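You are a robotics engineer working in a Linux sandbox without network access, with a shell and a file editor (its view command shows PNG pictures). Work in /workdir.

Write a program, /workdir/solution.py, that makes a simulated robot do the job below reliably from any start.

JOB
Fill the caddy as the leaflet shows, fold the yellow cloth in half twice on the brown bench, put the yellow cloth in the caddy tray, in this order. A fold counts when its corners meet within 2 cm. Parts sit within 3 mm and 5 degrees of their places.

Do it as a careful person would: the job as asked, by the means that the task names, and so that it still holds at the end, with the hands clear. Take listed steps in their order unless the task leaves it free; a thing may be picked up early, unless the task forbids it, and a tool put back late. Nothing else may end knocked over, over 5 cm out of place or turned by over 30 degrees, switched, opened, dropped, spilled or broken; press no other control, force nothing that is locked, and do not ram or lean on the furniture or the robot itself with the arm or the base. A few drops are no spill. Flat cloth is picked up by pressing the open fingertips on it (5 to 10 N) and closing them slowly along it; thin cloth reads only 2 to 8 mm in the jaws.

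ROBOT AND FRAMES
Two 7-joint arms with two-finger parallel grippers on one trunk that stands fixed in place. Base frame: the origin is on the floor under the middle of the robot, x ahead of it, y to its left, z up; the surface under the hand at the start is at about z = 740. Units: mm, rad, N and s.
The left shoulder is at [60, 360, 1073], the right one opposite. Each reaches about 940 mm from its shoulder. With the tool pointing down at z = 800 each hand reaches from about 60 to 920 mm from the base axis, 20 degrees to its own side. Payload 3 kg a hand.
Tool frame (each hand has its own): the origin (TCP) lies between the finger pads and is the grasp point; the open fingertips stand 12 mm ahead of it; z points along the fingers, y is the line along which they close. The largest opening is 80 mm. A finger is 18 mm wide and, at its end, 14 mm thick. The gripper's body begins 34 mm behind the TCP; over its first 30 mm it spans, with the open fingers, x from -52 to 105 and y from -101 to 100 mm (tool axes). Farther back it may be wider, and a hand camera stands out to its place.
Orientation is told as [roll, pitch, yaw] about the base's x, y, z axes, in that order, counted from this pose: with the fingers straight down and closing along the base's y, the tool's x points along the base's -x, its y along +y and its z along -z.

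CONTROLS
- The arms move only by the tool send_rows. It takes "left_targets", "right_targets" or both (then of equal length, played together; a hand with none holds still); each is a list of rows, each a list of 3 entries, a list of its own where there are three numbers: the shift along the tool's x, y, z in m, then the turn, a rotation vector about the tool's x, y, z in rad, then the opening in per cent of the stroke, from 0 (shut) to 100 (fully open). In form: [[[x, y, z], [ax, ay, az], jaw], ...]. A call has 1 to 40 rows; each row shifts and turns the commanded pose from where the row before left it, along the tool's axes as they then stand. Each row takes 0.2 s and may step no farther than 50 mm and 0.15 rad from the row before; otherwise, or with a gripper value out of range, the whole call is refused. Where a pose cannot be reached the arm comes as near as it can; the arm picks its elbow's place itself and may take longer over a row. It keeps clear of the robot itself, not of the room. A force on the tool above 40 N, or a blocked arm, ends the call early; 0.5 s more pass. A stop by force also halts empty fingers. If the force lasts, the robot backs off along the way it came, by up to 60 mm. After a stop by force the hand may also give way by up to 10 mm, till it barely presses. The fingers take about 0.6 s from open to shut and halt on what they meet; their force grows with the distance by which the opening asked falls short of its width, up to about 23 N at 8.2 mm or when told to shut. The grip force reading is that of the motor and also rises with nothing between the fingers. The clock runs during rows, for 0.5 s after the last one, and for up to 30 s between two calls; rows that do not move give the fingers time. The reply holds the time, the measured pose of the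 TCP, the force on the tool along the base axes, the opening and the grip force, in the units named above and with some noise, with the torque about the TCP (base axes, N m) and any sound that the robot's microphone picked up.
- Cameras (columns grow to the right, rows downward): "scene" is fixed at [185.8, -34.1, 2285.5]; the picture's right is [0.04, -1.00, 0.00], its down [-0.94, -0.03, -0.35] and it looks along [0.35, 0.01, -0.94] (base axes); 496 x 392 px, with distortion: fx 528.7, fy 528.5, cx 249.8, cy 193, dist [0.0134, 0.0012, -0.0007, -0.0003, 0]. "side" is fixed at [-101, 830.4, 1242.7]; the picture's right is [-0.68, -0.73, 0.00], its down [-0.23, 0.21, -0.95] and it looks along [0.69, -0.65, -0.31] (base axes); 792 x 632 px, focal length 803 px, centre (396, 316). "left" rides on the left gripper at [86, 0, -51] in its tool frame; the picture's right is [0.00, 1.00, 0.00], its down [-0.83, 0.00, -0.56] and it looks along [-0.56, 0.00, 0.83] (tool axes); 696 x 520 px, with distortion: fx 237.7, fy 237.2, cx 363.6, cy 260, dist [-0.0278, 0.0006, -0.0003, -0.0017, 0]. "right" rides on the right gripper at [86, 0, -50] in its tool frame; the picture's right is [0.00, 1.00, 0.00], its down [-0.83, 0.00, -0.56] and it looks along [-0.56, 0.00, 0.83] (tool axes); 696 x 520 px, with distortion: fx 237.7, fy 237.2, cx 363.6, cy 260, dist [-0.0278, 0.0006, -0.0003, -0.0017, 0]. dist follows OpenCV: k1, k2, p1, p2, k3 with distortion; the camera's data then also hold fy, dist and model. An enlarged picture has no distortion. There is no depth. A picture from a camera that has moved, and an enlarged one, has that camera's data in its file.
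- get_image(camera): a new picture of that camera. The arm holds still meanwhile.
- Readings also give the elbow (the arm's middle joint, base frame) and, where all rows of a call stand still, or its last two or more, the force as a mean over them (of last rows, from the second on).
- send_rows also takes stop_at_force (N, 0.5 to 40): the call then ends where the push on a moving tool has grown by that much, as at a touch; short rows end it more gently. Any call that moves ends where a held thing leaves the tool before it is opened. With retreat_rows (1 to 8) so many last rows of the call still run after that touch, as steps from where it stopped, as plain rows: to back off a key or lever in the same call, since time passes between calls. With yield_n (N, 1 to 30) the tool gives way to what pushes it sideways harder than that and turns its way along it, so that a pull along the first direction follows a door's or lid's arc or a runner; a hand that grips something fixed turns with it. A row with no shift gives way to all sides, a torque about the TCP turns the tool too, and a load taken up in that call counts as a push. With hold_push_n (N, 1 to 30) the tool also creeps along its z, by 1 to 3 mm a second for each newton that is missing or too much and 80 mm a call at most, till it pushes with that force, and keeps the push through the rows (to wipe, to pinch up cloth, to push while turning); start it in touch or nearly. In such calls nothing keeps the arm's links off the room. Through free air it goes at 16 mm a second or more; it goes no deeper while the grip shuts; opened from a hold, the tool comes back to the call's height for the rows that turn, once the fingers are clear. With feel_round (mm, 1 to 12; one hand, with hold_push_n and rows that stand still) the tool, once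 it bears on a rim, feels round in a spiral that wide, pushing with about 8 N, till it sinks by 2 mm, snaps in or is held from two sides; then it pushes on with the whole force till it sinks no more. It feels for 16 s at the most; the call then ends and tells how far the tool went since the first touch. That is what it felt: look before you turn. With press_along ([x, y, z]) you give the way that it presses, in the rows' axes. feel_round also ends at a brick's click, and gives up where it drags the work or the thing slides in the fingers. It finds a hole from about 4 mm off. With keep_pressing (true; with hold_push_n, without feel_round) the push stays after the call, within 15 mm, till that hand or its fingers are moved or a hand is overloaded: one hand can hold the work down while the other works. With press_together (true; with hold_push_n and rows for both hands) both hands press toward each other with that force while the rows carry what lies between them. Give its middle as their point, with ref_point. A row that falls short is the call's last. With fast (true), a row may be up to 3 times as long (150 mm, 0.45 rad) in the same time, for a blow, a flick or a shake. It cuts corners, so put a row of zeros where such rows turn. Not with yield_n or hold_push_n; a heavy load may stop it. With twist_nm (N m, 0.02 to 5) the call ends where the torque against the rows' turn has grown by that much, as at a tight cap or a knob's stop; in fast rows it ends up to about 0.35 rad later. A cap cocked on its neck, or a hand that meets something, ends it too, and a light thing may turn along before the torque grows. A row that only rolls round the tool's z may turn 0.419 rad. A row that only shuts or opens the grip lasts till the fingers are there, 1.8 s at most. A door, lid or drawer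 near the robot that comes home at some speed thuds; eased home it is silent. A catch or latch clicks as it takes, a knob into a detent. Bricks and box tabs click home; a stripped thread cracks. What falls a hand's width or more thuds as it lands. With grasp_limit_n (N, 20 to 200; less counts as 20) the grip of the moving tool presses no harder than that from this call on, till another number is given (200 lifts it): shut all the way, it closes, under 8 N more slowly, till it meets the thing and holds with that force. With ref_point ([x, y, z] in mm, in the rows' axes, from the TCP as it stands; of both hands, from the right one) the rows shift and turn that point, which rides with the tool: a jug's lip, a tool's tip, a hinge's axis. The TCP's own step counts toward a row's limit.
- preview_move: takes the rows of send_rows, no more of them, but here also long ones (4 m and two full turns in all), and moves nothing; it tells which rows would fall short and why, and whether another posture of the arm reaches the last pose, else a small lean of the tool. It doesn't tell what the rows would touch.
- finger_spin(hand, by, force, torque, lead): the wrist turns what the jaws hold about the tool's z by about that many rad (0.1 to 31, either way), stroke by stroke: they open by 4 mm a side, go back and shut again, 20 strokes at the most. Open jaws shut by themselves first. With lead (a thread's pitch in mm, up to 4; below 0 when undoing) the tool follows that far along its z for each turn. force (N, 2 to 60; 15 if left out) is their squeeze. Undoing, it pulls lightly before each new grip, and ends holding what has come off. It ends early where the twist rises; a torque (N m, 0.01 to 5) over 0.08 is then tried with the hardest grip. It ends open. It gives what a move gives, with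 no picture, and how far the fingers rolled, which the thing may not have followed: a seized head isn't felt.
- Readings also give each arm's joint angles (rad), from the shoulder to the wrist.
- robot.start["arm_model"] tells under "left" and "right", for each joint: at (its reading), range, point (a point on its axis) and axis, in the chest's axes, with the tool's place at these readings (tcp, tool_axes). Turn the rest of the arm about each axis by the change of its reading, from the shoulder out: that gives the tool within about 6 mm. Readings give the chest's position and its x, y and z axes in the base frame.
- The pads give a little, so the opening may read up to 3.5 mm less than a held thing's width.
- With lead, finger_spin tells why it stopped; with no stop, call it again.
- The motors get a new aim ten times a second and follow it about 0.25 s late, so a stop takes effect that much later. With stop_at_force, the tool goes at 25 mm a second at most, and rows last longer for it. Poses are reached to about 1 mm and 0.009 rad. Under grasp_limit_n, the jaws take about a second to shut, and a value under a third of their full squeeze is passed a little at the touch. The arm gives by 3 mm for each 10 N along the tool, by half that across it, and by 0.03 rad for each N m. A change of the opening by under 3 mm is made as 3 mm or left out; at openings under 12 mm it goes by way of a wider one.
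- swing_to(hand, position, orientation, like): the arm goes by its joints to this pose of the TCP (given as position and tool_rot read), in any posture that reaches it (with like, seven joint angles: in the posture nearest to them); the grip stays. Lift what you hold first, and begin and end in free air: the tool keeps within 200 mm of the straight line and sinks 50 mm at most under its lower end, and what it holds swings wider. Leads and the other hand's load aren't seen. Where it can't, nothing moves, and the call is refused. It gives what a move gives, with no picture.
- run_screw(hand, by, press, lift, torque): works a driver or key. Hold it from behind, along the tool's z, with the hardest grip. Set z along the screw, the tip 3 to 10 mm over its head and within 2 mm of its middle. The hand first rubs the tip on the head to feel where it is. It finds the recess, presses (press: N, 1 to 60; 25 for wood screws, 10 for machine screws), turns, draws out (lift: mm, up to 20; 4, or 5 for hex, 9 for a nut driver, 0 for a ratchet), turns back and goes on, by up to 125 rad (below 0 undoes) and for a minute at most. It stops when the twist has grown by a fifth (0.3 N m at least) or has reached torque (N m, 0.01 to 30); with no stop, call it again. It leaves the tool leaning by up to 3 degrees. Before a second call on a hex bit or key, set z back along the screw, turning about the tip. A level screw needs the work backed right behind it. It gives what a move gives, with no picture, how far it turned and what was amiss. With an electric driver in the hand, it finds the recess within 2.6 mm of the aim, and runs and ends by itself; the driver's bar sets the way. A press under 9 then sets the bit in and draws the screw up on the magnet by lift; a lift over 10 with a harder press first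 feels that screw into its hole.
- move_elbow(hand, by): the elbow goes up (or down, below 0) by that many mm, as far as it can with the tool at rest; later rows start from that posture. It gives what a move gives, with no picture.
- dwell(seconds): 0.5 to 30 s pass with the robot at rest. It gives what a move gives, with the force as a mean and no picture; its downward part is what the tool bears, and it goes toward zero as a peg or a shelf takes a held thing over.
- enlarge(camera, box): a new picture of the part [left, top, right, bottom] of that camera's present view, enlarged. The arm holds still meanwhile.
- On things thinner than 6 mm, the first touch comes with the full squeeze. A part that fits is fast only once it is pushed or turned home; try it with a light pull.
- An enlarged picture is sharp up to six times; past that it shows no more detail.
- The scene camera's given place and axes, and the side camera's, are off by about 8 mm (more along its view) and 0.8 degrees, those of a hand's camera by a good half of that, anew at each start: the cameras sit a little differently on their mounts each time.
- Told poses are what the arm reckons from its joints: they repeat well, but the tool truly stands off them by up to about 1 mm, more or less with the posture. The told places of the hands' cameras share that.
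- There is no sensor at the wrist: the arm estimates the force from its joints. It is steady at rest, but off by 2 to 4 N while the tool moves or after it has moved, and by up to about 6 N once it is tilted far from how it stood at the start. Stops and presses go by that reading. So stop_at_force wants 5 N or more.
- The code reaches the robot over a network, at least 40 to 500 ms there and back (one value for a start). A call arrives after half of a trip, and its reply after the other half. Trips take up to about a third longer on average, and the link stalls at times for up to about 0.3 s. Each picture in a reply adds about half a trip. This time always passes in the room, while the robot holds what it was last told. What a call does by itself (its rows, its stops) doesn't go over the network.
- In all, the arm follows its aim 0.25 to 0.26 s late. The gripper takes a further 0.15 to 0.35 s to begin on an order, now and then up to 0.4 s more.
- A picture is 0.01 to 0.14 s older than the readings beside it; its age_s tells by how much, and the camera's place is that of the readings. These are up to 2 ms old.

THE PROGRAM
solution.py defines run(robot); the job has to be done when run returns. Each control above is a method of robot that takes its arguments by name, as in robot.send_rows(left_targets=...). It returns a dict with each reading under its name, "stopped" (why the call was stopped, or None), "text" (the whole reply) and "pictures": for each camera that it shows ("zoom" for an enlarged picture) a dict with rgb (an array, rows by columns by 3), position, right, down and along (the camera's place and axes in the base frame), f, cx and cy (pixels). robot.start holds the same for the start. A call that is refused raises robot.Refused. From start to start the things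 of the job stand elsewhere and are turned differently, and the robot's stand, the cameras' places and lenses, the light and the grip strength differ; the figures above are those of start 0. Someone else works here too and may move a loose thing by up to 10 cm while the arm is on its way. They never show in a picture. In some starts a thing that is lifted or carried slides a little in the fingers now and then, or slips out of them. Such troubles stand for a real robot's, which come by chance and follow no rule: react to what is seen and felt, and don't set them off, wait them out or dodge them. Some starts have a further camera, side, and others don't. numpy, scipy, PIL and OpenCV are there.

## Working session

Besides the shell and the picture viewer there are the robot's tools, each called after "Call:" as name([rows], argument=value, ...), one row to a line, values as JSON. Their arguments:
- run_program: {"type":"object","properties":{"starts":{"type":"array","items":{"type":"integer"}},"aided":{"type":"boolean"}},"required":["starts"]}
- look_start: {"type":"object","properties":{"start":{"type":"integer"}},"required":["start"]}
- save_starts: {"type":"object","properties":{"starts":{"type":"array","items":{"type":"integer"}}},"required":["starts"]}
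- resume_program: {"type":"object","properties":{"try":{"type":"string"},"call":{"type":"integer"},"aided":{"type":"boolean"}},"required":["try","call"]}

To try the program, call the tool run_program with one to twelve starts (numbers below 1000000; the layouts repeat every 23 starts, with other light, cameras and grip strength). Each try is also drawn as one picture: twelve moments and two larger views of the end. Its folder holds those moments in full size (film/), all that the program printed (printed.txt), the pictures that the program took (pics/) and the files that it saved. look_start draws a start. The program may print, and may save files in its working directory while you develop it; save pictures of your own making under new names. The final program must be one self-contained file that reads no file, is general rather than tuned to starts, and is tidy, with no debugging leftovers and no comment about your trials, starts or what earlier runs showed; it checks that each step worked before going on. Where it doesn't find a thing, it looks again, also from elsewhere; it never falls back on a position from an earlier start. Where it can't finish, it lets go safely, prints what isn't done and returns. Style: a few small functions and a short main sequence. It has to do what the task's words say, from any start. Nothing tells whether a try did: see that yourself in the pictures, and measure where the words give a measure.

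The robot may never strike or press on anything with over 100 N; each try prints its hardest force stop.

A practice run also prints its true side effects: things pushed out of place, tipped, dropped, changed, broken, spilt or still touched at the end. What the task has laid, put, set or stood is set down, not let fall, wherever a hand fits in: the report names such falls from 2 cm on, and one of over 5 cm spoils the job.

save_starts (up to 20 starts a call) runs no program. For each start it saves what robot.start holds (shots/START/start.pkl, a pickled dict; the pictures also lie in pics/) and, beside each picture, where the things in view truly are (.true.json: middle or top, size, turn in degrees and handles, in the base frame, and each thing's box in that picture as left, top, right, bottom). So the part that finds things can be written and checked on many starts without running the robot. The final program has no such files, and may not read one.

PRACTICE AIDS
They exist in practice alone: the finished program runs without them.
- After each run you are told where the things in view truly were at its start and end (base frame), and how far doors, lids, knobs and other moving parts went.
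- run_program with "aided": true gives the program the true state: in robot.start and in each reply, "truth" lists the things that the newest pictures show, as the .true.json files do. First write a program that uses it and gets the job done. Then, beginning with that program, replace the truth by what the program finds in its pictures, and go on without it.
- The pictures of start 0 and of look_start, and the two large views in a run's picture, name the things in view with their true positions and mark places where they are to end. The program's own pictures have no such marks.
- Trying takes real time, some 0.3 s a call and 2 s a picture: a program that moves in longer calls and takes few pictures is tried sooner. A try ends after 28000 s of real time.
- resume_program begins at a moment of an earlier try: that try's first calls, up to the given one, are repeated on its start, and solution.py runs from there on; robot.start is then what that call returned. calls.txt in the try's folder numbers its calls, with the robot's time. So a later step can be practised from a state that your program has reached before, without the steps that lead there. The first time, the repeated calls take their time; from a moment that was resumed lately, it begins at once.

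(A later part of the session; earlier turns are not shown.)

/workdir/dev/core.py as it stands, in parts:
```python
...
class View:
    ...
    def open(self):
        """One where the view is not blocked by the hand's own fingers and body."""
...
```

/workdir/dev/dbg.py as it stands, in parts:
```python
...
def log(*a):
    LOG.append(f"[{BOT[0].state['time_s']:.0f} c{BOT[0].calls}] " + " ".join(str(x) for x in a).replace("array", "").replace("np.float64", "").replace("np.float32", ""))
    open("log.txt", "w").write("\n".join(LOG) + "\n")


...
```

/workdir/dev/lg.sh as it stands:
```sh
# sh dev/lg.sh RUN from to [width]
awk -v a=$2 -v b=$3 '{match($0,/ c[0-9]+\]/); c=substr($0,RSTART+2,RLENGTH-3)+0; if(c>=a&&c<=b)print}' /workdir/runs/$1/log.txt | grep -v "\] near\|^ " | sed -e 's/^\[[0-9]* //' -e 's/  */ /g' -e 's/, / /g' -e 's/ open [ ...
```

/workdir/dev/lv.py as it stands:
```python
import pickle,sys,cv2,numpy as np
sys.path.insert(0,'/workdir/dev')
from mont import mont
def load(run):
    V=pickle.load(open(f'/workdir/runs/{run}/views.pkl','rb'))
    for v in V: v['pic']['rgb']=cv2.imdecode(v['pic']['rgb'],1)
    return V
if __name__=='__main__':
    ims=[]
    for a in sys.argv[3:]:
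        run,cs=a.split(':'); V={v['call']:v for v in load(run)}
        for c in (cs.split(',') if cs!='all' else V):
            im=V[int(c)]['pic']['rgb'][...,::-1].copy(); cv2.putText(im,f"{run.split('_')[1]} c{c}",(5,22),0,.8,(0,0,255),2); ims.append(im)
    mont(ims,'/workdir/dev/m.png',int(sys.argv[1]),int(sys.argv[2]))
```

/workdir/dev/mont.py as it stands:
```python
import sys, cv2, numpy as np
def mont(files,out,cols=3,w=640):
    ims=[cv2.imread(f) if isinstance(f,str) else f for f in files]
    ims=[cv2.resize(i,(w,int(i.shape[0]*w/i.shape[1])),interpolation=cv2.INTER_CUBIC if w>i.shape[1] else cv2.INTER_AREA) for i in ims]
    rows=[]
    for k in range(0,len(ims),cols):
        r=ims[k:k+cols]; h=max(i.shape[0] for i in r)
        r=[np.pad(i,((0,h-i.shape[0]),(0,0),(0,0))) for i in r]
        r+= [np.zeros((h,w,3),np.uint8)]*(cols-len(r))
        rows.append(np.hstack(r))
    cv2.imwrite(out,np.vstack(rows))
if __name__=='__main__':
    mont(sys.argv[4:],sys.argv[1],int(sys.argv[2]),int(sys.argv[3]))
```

```bash
cd /workdir; sh dev/lg.sh 065_start1 120 200 150 | grep "tin\|TROUB" | head -14; sh dev/lg.sh 065_start15 85 140 150 | grep -v stock | head -14; cat runs/065_start*/log.txt | grep "\] seated" | awk '{print $4}' | sort -n | head -8 | tr '\n' ' '; echo; cat runs/065_start*/log.txt | grep INSERT | awk '{n=$4" "$5; d=$8; k[n]++; if(d<8)r[n]++} END{for(n in k)print n,k[n],r[n]+0}'; cd dev; python -c "
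import pickle,numpy as np
S=pickle.load(open('/workdir/shots/1/start.pkl','rb')); print(S['arm_model']['left']['range']); print(S['arm_model']['right']['range'])"; grep "SCAN wax tin" ../runs/065_start1/log.txt | tail -3 | cut -c1-12;  grep "SCAN wax brush" ../runs/065_start15/log.txt | tail -3| cut -c1-12
```

```text
c121] stock wax tin 0.43
c139] PLAN wax tin 15.0 left 28 [([21. 22.]) ([-40. 22.])] [594.44 -86.15 748. ]
c141] spot wax tin [785.12 642.36 740. ] 0.7
c149] TROUBLE dropped 80.1 79.5 TRUE [578.0 75.0 761.0] tilt 180 z [740.0 783.0]
c152] TROUBLE TRUE [578.0 75.0 761.0] tilt 180 z [740.0 783.0]
c164] stock wax tin 0
c164] SCAN wax tin 0.06 [578.9 72. 768.2] [-87. 66.] TRUE [578.0 75.0 761.0] tilt 180 z [740.0 783.0]
c168] SCAN wax tin 0.09 [577.4 73.4 761.5] [0. 0.] TRUE [578.0 75.0 761.0] tilt 180 z [740.0 783.0]
c180] stock wax tin 0
c180] SCAN wax tin 0.04 [577.4 81.4 761.5] [0. 0.] TRUE [578.0 75.0 761.0] tilt 180 z [740.0 783.0]
c184] SCAN wax tin 0.08 [576.4 73.1 761.5] [0. 0.] TRUE [578.0 75.0 761.0] tilt 180 z [740.0 783.0]
c184] GIVEUP the wax tin was not found
c193] TROUBLE dropped 79.5 79.5 TRUE [827.0 461.0 754.0] tilt 89 z [734.0 775.0]
c196] TROUBLE TRUE [594.0 653.0 754.0] tilt 89 z [734.0 775.0]
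c86] located [635.91 -40.03 741.08] 0.81 TRUE [635.0 -41.0 800.0] tilt 0 z [740.0 861.0]
c88] gripped 20.3 [-0.31 -0.17 92.62] [0.6 1. 0.5] TRUE [635.0 -41.0 800.0] tilt 0 z [740.0 861.0]
c88] carry [[636 -40 879] [719 -107 923] [719 -174 923] [719 -242 887] [654 -309 923]]
c89] STOPPED stopped in row 22 (right hand): the held thing left the tool; the commanded pose is now the measured one
c89] SHORT [ 710. -272.4 924.6] [ 654.48 -308.76 902.12] []
c89] TROUBLE the right hand did not get there: stopped in row 22 (right hand): the held thing left the tool; the commanded pose is now the measured on
c92] TROUBLE TRUE [716.0 -257.0 808.0] tilt 0 z [748.0 869.0]
c104] SCAN wax brush 0.14 [ 717.2 -256.6 809. ] [-177. 0.] TRUE [716.0 -257.0 808.0] tilt 0 z [748.0 869.0]
c108] SCAN wax brush 0.1 [ 722.1 -245.1 805.6] [71. 13.] TRUE [716.0 -257.0 808.0] tilt 0 z [748.0 869.0]
c120] SCAN wax brush 0.14 [ 717.2 -256.6 808.8] [-175. 0.] TRUE [716.0 -257.0 808.0] tilt 0 z [748.0 869.0]
c124] SCAN wax brush 0.06 [ 717. -256.4 800.6] [0. 0.] TRUE [716.0 -257.0 808.0] tilt 0 z [748.0 869.0]
c124] GIVEUP the wax brush was not found
c124] PLAN touch-up pen 17.3 left 88 [([-3. 8.]) ([-35. 8.])] [634.35 -40. 740. ]
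c126] spot touch-up pen [830.61 325.16 740. ] 0.62
0.03 0.24 0.29 0.29 0.32 0.35 0.36 0.37 
wax brush 12 0
filler stick 13 1
oil bottle 13 1
graphite puffer 9 0
touch-up pen 12 0
wax tin 15 4
[[-2.86234, 2.86234], [-1.72788, 1.72788], [-2.86234, 2.86234], [0.10472, 3.03687], [-2.86234, 2.86234], [-0.57596, 3.12414], [-3.64774, 2.07694]]
[[-2.86234, 2.86234], [-1.72788, 1.72788], [-2.86234, 2.86234], [0.10472, 3.03687], [-2.86234, 2.86234], [-0.57596, 3.12414], [-3.64774, 2.07694]]
[259 c168] S
[274 c180] S
[283 c184] S
[177 c108] S
[192 c120] S
[201 c124] S
```

```bash
cd /workdir; python dev/lv.py 4 500 065_start15:98,104,106,108 065_start1:166,168 065_start13:220 065_start2:320
```

```text
(no output)
```

View /workdir/dev/m.png

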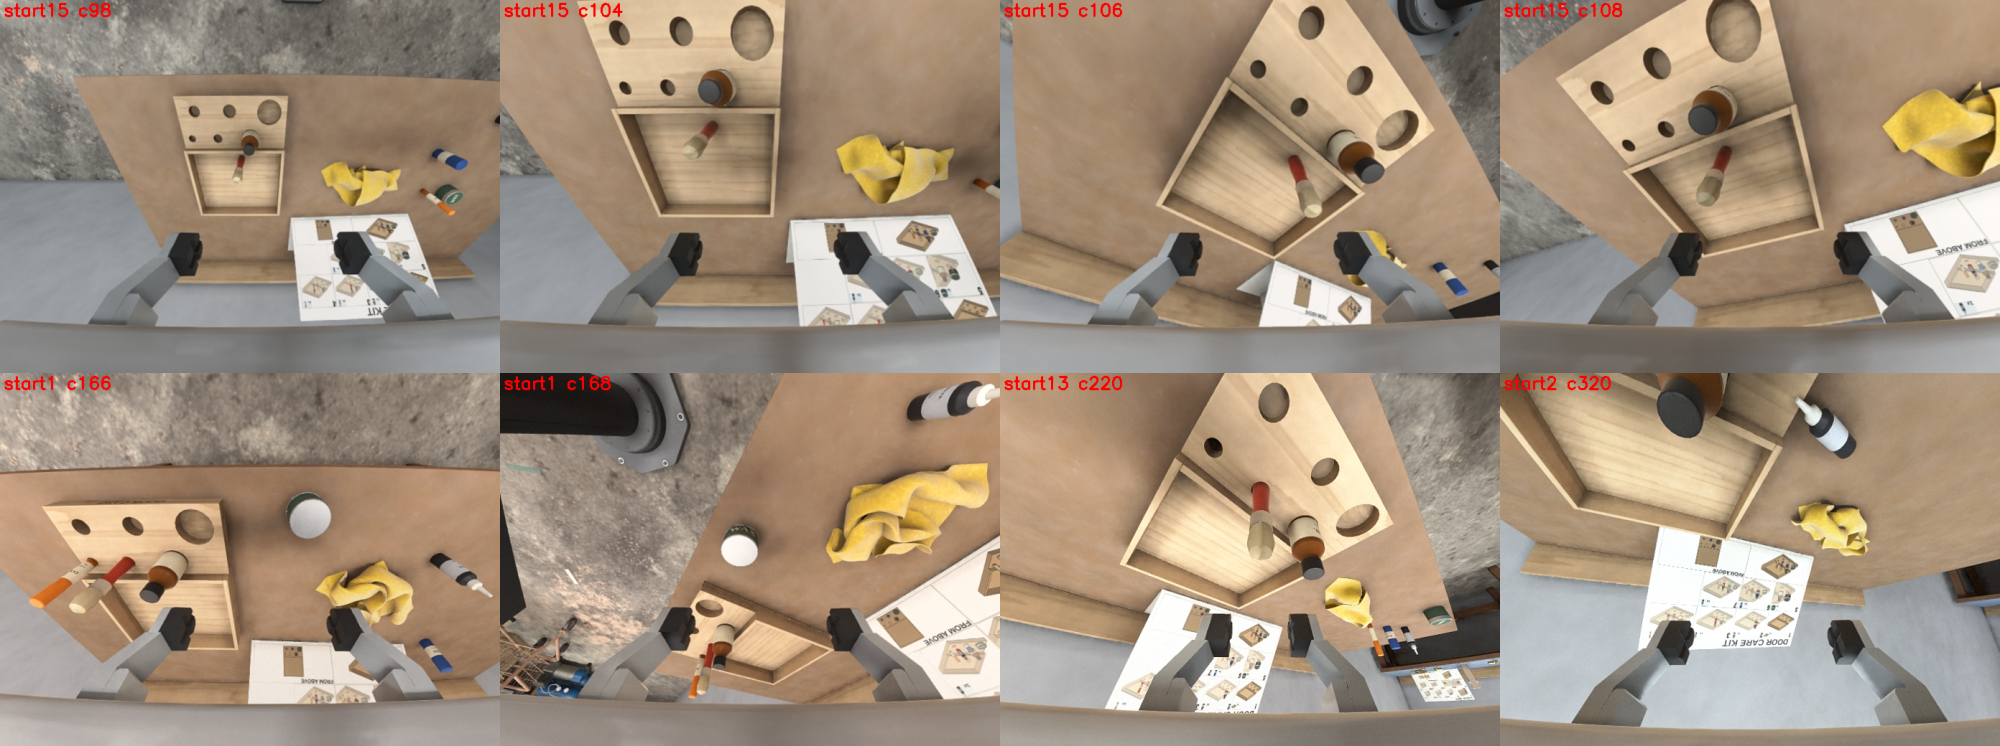

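```bash
cd /workdir; cat > dev/g12.py <<'EOF'
import re,glob,sys,numpy as np
for r in sorted(glob.glob('/workdir/runs/'+sys.argv[1])):
    L=open(r+'/log.txt').read().split('\n'); cy=None; out=[]; part=None
    for i,l in enumerate(L):
        if '] survey' in l: cy=float(re.findall(r'\[ *\d+\. +(-?\d+)\. +767',l)[0])
        if '] PLAN' in l: part=l.split()[4]
        if 'DROPPED' in l or ('SHORT' in l and 'left the tool' in L[i-1]):
            p=[float(x) for x in re.findall(r'-?\d+\.?\d*',l.split('[')[2])[:3]]
            t=[x for x in L[i+1:i+6] if 'TROUBLE TRUE' in x or 'TROUBLE None' in x][0]
            m=re.findall(r'-?\d+\.?\d*',t.split('TROUBLE')[1])
            q=[float(x) for x in m[:4]] if m else [0,cy,0,0]
            if p[1]-cy<150 or q[1]-cy<150 or q[0]<570: print(r[-8:].split('_')[-1],'D' if 'DROPPED' in l else 'S',part,'at %.0f %.0f z%.0f -> %.0f %.0f z%.0f tilt %.0f'%(p[0],p[1]-cy,p[2]-740,q[0],q[1]-cy,q[2]-740,q[3]))
EOF
python dev/g12.py '065*'; cat runs/065*/log.txt | grep -c "STOPPED.*left the tool"; cat runs/065*/log.txt | grep -c "\] PLAN"; cat runs/065*/log.txt | grep "\] lift" | awk '{print $NF}' | sort | uniq -c
```

```text
start1 D brush at 674 25 z255 -> 617 17 z39 tilt 89
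start1 D tin at 649 130 z118 -> 578 249 z21 tilt 180
start11 S bottle at 653 141 z185 -> 651 169 z50 tilt 0
start13 D bottle at 676 121 z184 -> 662 254 z20 tilt 90
start13 D brush at 693 86 z254 -> 824 -76 z19 tilt 89
start15 S brush at 710 -4 z185 -> 716 11 z68 tilt 0
start2 S puffer at 681 144 z145 -> 655 166 z22 tilt 77
start4 D brush at 651 144 z183 -> 640 584 z60 tilt 0
start7 D puffer at 605 -63 z236 -> 603 -66 z76 tilt 0
29
202
      4 False
     54 True
```

```bash
cd /workdir; wc -l dev/*.py solution.py | tail -70; cat dev/b.sh; cat dev/core.py
```

```text
   123 dev/c5.py
    13 dev/c6.py
    14 dev/c7.py
    29 dev/c8.py
    40 dev/c9.py
    10 dev/chk.py
   599 dev/cloth.py
   469 dev/cloth_035.py
   489 dev/cloth_051.py
   544 dev/cloth_059.py
   536 dev/cloth_060.py
   596 dev/cloth_063.py
   422 dev/cloth_clip.py
   330 dev/core.py
   319 dev/core_064.py
    81 dev/dbg.py
    23 dev/e1.py
    24 dev/e2.py
     8 dev/e3.py
    36 dev/e4.py
    17 dev/f1.py
    35 dev/f2.py
    17 dev/f3.py
   590 dev/fill.py
   377 dev/fill_007.py
   400 dev/fill_064.py
    28 dev/g1.py
    24 dev/g10.py
    15 dev/g11.py
    12 dev/g12.py
    87 dev/g2.py
    18 dev/g3.py
    44 dev/g4.py
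    12 dev/g5.py
    33 dev/g8.py
    14 dev/g9.py
   335 dev/items.py
   247 dev/items_007.py
   268 dev/items_064.py
    18 dev/k2.py
    12 dev/k3.py
    28 dev/k5.py
    26 dev/kin.py
     9 dev/last.py
    14 dev/lv.py
     4 dev/m0.py
     8 dev/mk.py
    13 dev/mont.py
    19 dev/ov.py
    22 dev/p1.py
    34 dev/p2.py
    24 dev/p3.py
    25 dev/quick.py
    11 dev/r1.py
    46 dev/shape.py
    17 dev/t1.py
    18 dev/t10.py
    23 dev/t11.py
    13 dev/t2.py
    11 dev/t3.py
    23 dev/t4.py
    14 dev/t5.py
    22 dev/t6.py
    14 dev/t7.py
    17 dev/t8.py
    18 dev/t9.py
    17 dev/tops.py
    27 dev/v.py
  1372 solution.py
  9923 total
cd /workdir; f=""; for n in "$@"; do f="$f dev/$n.py"; done; cat $f > solution.py && python -c "import solution" && wc -l solution.py
from collections import namedtuple
from functools import cached_property
from itertools import islice, permutations, product

import cv2
import numpy as np
from scipy.ndimage import gaussian_filter, gaussian_filter1d, maximum_filter, maximum_filter1d, minimum_filter1d
from scipy.optimize import least_squares
from scipy.spatial.transform import Rotation

HANDS = ("left", "right")
SIDE = {"left": 1, "right": -1}
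DOWN = np.diag([-1.0, 1.0, -1.0])
UP = np.array([0.0, 0.0, 1.0])
LEVEL = np.eye(3)
BENCH = 740.0
CHANCE = np.random.default_rng(0)


class Trouble(Exception):
    """A step could not be completed."""


# ---------------------------------------------------------------- geometry

def first(items):
    return items[0]


def vec(*a):
    return np.array(a, float)


def at(xy, z):
    return vec(xy[0], xy[1], z)


def norm(v):
    return np.linalg.norm(v, axis=-1)


def unit(v):
    return v / (norm(v)[..., None] + 1e-12)


def turn(rotvec):
    return Rotation.from_rotvec(rotvec).as_matrix()


def ahead(heading):
    return turn(heading * UP)[:, 0]


def circle(n):
    a = np.arange(n) * 2 * np.pi / n
    return np.column_stack([np.cos(a), np.sin(a), 0 * a])


def grid(xs, ys):
    return np.stack(np.meshgrid(xs, ys, [0.0], indexing="ij"), -1).reshape(-1, 3)


def square(span, step):
    return grid(*[np.arange(-span, span + step / 2, step)] * 2)


def aim(yaw=0.0, tilt=0.0):
    """Tool axes with the fingers leaning forward by tilt, then turned about the vertical by yaw."""
    return turn(yaw * UP) @ turn([0, -tilt, 0]) @ DOWN


def yaw_of(hand, axes):
    """The tool's yaw, counted on the side to which this wrist can turn."""
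    middle = -0.9 * SIDE[hand]
    return (np.arctan2(-axes[0, 1], axes[1, 1]) - middle + np.pi) % (2 * np.pi) - np.pi + middle


def blend(hand, one, another, shares):
    """Tool axes on the way from one to another."""
    yaw = yaw_of(hand, another) - yaw_of(hand, one)
    lean = Rotation.from_matrix(one.T @ turn(-yaw * UP) @ another).as_rotvec()
    return [turn(yaw * t * UP) @ one @ turn(lean * t) for t in shares]


def shoulder(hand):
    return vec(60, 360 * SIDE[hand], 1073)


def bearing(hand, point):
    d = point[:2] - shoulder(hand)[:2]
    return np.arctan2(d[1], d[0])


def spare_reach(hand, point, axes):
    """How many mm the arm could still stretch at this pose."""
    d = point - 207 * axes[:, 2] - shoulder(hand)
    along = d @ axes[:, 2]
    return 715 - np.hypot(along, np.sqrt(d @ d - along ** 2) - 88)


def within_reach(hand, position, axes):
    """The pose, drawn toward the shoulder as far as the arm needs."""
    while spare_reach(hand, position, axes) < 25:
        position = position + 10 * unit(shoulder(hand) - position + [0, 0, -200]) * [1, 1, 0.1]
    return position, axes


# Balls (x, y, z, radius) that fill a hand and its wrist, in tool axes.
HAND_BALLS = vec((0, 0, -8, 22), *[(0, y, -66, 42) for y in (-66, -33, 0, 33, 66)], (60, 0, -75, 35), (100, 0, -75, 38),
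                 *[(0, 0, z, 58) for z in (-130, -180, -230)])


def room_between(one, another):
    """The distance between two hands, each given as (position, axes)."""
    a, b = (position + HAND_BALLS[:, :3] @ axes.T for position, axes in (one, another))
    return (norm(a[:, None] - b) - HAND_BALLS[:, 3] - HAND_BALLS[:, 3:]).min()


# ---------------------------------------------------------------- cameras

def sample(image, pixels):
    """Interpolated values of an image at pixels of any shape; zero outside it."""
    flat = pixels.reshape(-1, 2)
    padded = np.zeros((len(flat) // 1000 * 1000 + 1000, 2), np.float32)
    padded[:len(flat)] = flat
    out = cv2.remap(image, padded.reshape(-1, 1000, 2), None, cv2.INTER_LINEAR)
    return out.reshape((-1,) + image.shape[2:])[:len(flat)].reshape(pixels.shape[:-1] + image.shape[2:])


class View:
    """A picture with its camera model; mount is the correction of the camera's told place."""

    def __init__(self, picture, mount=np.zeros(6), hand=None, tool=None):
        self.picture, self.hand, self.tool = picture, hand, tool
        self.rgb = picture["rgb"]
        self.focal = vec(picture["f"], picture.get("fy", picture["f"]))
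        self.centre = vec(picture["cx"], picture["cy"])
        self.dist = np.asarray(picture.get("dist", np.zeros(5)), float)
        self.maps = {}
        self.remount(mount)

    def remount(self, mount):
        told = np.column_stack([self.picture[k] for k in ("right", "down", "along")])
        self.axes = told @ turn(mount[3:])
        self.eye = self.picture["position"] + told @ mount[:3]

    def pixels(self, points):
        c = (np.asarray(points, float) - self.eye) @ self.axes
        x, y = (np.clip(c[..., k] / np.maximum(c[..., 2], 1e-3), -2.2, 2.2) for k in (0, 1))
        k1, k2, p1, p2, k3 = self.dist
        s = x * x + y * y
        g = 1 + s * (k1 + s * (k2 + s * k3))
        u = x * g + 2 * p1 * x * y + p2 * (s + 2 * x * x)
        v = y * g + p1 * (s + 2 * y * y) + 2 * p2 * x * y
        return np.stack([u, v], -1) * self.focal + self.centre

    def rays(self, pixels):
        n = (np.asarray(pixels, float).reshape(-1, 1, 2) - self.centre) / self.focal
        n = cv2.undistortPoints(n, LEVEL, self.dist)[:, 0]
        return np.column_stack([n, np.ones(len(n))]) @ self.axes.T

    def on_level(self, pixels, z):
        d = self.rays(pixels)
        return self.eye + d * ((z - self.eye[2]) / d[:, 2])[:, None]

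    def shows(self, pixels):
        return sample(self.open, pixels) > 0.99

    @cached_property
    def open(self):
        """One where the view is not blocked by the hand's own fingers and body."""
        mask = np.ones(self.rgb.shape[:2], np.uint8)
        if self.tool:
            position, axes, gap = self.tool
            finger = [(x, gap / 2 + y, z) for x in (-12, 12) for y, z in ((-2, 15), (17, 15), (-2, -12), (8, -34), (42, -34))]
            body = [(x, y, z) for x, z in ((-40, -32), (22, -32), (22, -60)) for y in (-110, 110)]
            for part in (vec(*finger), vec(*finger) * [1, -1, 1], vec(*body)):
                cv2.fillConvexPoly(mask, cv2.convexHull(self.pixels(position + part @ axes.T).astype(np.int32)), 0)
        return mask.astype(np.float32)

    @cached_property
    def soft(self):
        return cv2.GaussianBlur(self.rgb.astype(np.float32), (0, 0), 0.7)

    @cached_property
    def tint(self):
        """Colours relative to the bench's: log ratios red/green and blue/green, and log brightness."""
        px = self.pixels(grid(np.arange(540, 1000, 8), np.arange(-320, 320, 8) + np.clip(self.eye[1], -200, 200)) + BENCH * UP)
        rgb = sample(self.soft, px[self.shows(px)]) + 1
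        warm = (rgb[:, 0] > 1.1 * rgb[:, 2]) & (rgb[:, 0] < 2 * rgb[:, 2])
        bench = np.median(rgb[warm], 0) if warm.sum() > 20 else vec(170, 140, 120)
        f = np.log((self.soft + 12) / (bench + 12))
        return np.stack([f[..., 0] - f[..., 1], f[..., 2] - f[..., 1], f.mean(-1)], -1).astype(np.float32)

    def edges(self, points, across, reach, brighter=False):
        """Finds the strongest edge within reach (mm) across each point.

        Returns which were found, and for these the normal of the plane through the eye and the edge, in camera axes."""
        pixel = norm(points - self.eye)[:, None] / self.focal[0]
        t = np.linspace(-1, 1, 61) * (reach + 3 * pixel)
        px = self.pixels(points[:, None] + t[..., None] * across[:, None])
        slope = np.gradient(np.sqrt(sample(self.soft, px)), axis=1) / ((t[:, 1:2] - t[:, :1]) / pixel)[..., None]
        strength = np.maximum(slope.sum(2), 0) / 1.7 if brighter else norm(slope)
        best = np.argmax(strength * (np.abs(t) <= reach + pixel), 1)[:, None]
        peak, where = np.take_along_axis(strength, best, 1), np.take_along_axis(t, best, 1)
        weight = np.maximum(strength - 0.6 * peak, 0) * (np.abs(t - where) < 2 * pixel) + 1e-9
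        ray = unit(points + across * ((t * weight).sum(1) / weight.sum(1))[:, None] - self.eye)
        found = (peak[:, 0] > 0.2) & self.shows(px[:, 10]) & self.shows(px[:, -11])
        return found, unit(across - ray * (across * ray).sum(1)[:, None])[found] @ self.axes

    def miss(self, points, planes):
        """How far (mm) the points lie off the planes that edges gave."""
        return (((points - self.eye) @ self.axes) * planes).sum(1)


# ---------------------------------------------------------------- the robot

class Bot:
    """Absolute moves and calibrated views on top of the robot's controls."""

    def __init__(self, robot):
        self.robot = robot
        self.state = dict(robot.start)
        self.jaw = {h: min(80.0, self.gap(h)) for h in HANDS}
        self.mount = {h: np.zeros(6) for h in HANDS}
        self.early = {}
        for h in HANDS:
            picture = self.state["pictures"].get(h) or self.call("get_image", camera=h)["pictures"][h]
            self.early[h] = View(picture), self.pos(h), self.rot(h)

    def call(self, name, **args):
        reply = getattr(self.robot, name)(**args)
        self.state.update(reply)
        return reply

    def pos(self, hand):
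        return vec(*self.state[hand + "_position"])

    def rot(self, hand):
        return Rotation.from_euler("xyz", self.state[hand + "_tool_rot"]).as_matrix() @ DOWN

    def gap(self, hand):
        return self.state[hand + "_finger_gap"]

    def force(self, hand):
        return vec(*self.state[hand + "_ft_force"])

    def look(self, hand, points=None):
        """A picture of the hand's camera: whole, or enlarged to the given points."""
        if points is None:
            picture = self.call("get_image", camera=hand)["pictures"][hand]
        else:
            picture = self.call("enlarge", camera=hand, box=self.box_round(hand, points))["pictures"]["zoom"]
        return View(picture, self.mount[hand], hand, (self.pos(hand), self.rot(hand), self.gap(hand)))

    def box_round(self, hand, points):
        """The part of the hand camera's present view that holds the points, worked out from its first picture."""
        view, position, axes = self.early[hand]
        view.remount(self.mount[hand])
        size = vec(*view.rgb.shape[1::-1])
        px = np.clip(view.pixels(position + (points - self.pos(hand)) @ self.rot(hand) @ axes.T), 0, size)
        half = size / 2 * np.clip((np.ptp(px, axis=0) / size).max() * 1.1, 1 / 5, 0.9)
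        middle = np.clip((px.min(0) + px.max(0)) / 2, half, size - half)
        return [int(round(v)) for v in np.r_[middle - half, middle + half]]

    def rows(self, paths, step, spin):
        """Rows for {hand: [(position, axes, opening in mm), ...]}; None keeps a value."""
        now = {h: (self.pos(h), self.rot(h), self.jaw[h]) for h in paths}
        rows = {h: [] for h in paths}
        for k in range(max(map(len, paths.values()))):
            legs, n = {}, 1
            for h, path in paths.items():
                goal = path[min(k, len(path) - 1)]
                (p0, r0, _), now[h] = now[h], tuple(a if b is None else b for a, b in zip(now[h], goal))
                p, r, _ = now[h]
                yaw = yaw_of(h, r) - yaw_of(h, r0)
                lean = Rotation.from_matrix(r0.T @ turn(-yaw * UP) @ r).magnitude()
                legs[h] = p - p0, r0, r
                n = max(n, int(np.ceil(max(norm(p - p0) / step, (abs(yaw) + lean) / spin))))
            for h, (shift, r0, r) in legs.items():
                axes = blend(h, r0, r, np.arange(n + 1) / n)
                rows[h] += [[(a.T @ shift / n / 1000).tolist(), Rotation.from_matrix(a.T @ b).as_rotvec().tolist(),
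                             float(now[h][2]) / 0.8] for a, b in zip(axes, axes[1:])]
        return rows

    def keeps_apart(self, rows):
        """Whether the rows leave room between the hands."""
        poses = {h: (self.pos(h), self.rot(h)) for h in HANDS}
        least = min(room_between(*poses.values()) - 2, 10)
        for step in zip(*rows.values()):
            for h, (shift, spin, _) in zip(rows, step):
                poses[h] = poses[h][0] + poses[h][1] @ shift * 1000, poses[h][1] @ turn(spin)
            if room_between(*poses.values()) < least:
                return False
        return True

    def reaches(self, paths):
        """Whether the hands could follow these paths."""
        rows = self.rows(paths, 120, 0.4)
        return self.keeps_apart(rows) and "every row is in reach" in self.robot.preview_move(
            **{h + "_targets": r[:40] for h, r in rows.items()})["text"]

    def play(self, rows, **options):
        if not self.keeps_apart(rows):
            raise Trouble("the hands would meet")
        for i in range(0, max(map(len, rows.values())), 40):
            part = {h: r[i:i + 40] for h, r in rows.items()}
            reply = self.call("send_rows", **{h + "_targets": r for h, r in part.items()}, **options)
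            self.jaw.update({h: r[-1][2] * 0.8 for h, r in part.items()})
            if reply["stopped"]:
                return reply["stopped"]

    def both(self, paths, step=45.0, spin=0.145, **options):
        """Moves the hands together; returns why the move was stopped, if it was."""
        return self.play(self.rows(paths, step, spin), **options)

    def move(self, hand, *path, **options):
        return self.both({hand: path}, **options)

    def grip(self, hand, opening, **options):
        return self.play({hand: [[[0, 0, 0], [0, 0, 0], opening / 0.8]]}, **options)

    def swing(self, hand, position, axes, like):
        """Goes to a pose in the arm's posture nearest to the given joint angles."""
        angles = Rotation.from_matrix(axes @ DOWN).as_euler("xyz")
        try:
            self.call("swing_to", hand=hand, position=position.tolist(), orientation=angles.tolist(), like=like)
        except self.robot.Refused as refusal:
            log("REFUSED", refusal)
            self.move(hand, (position, axes, None))
```

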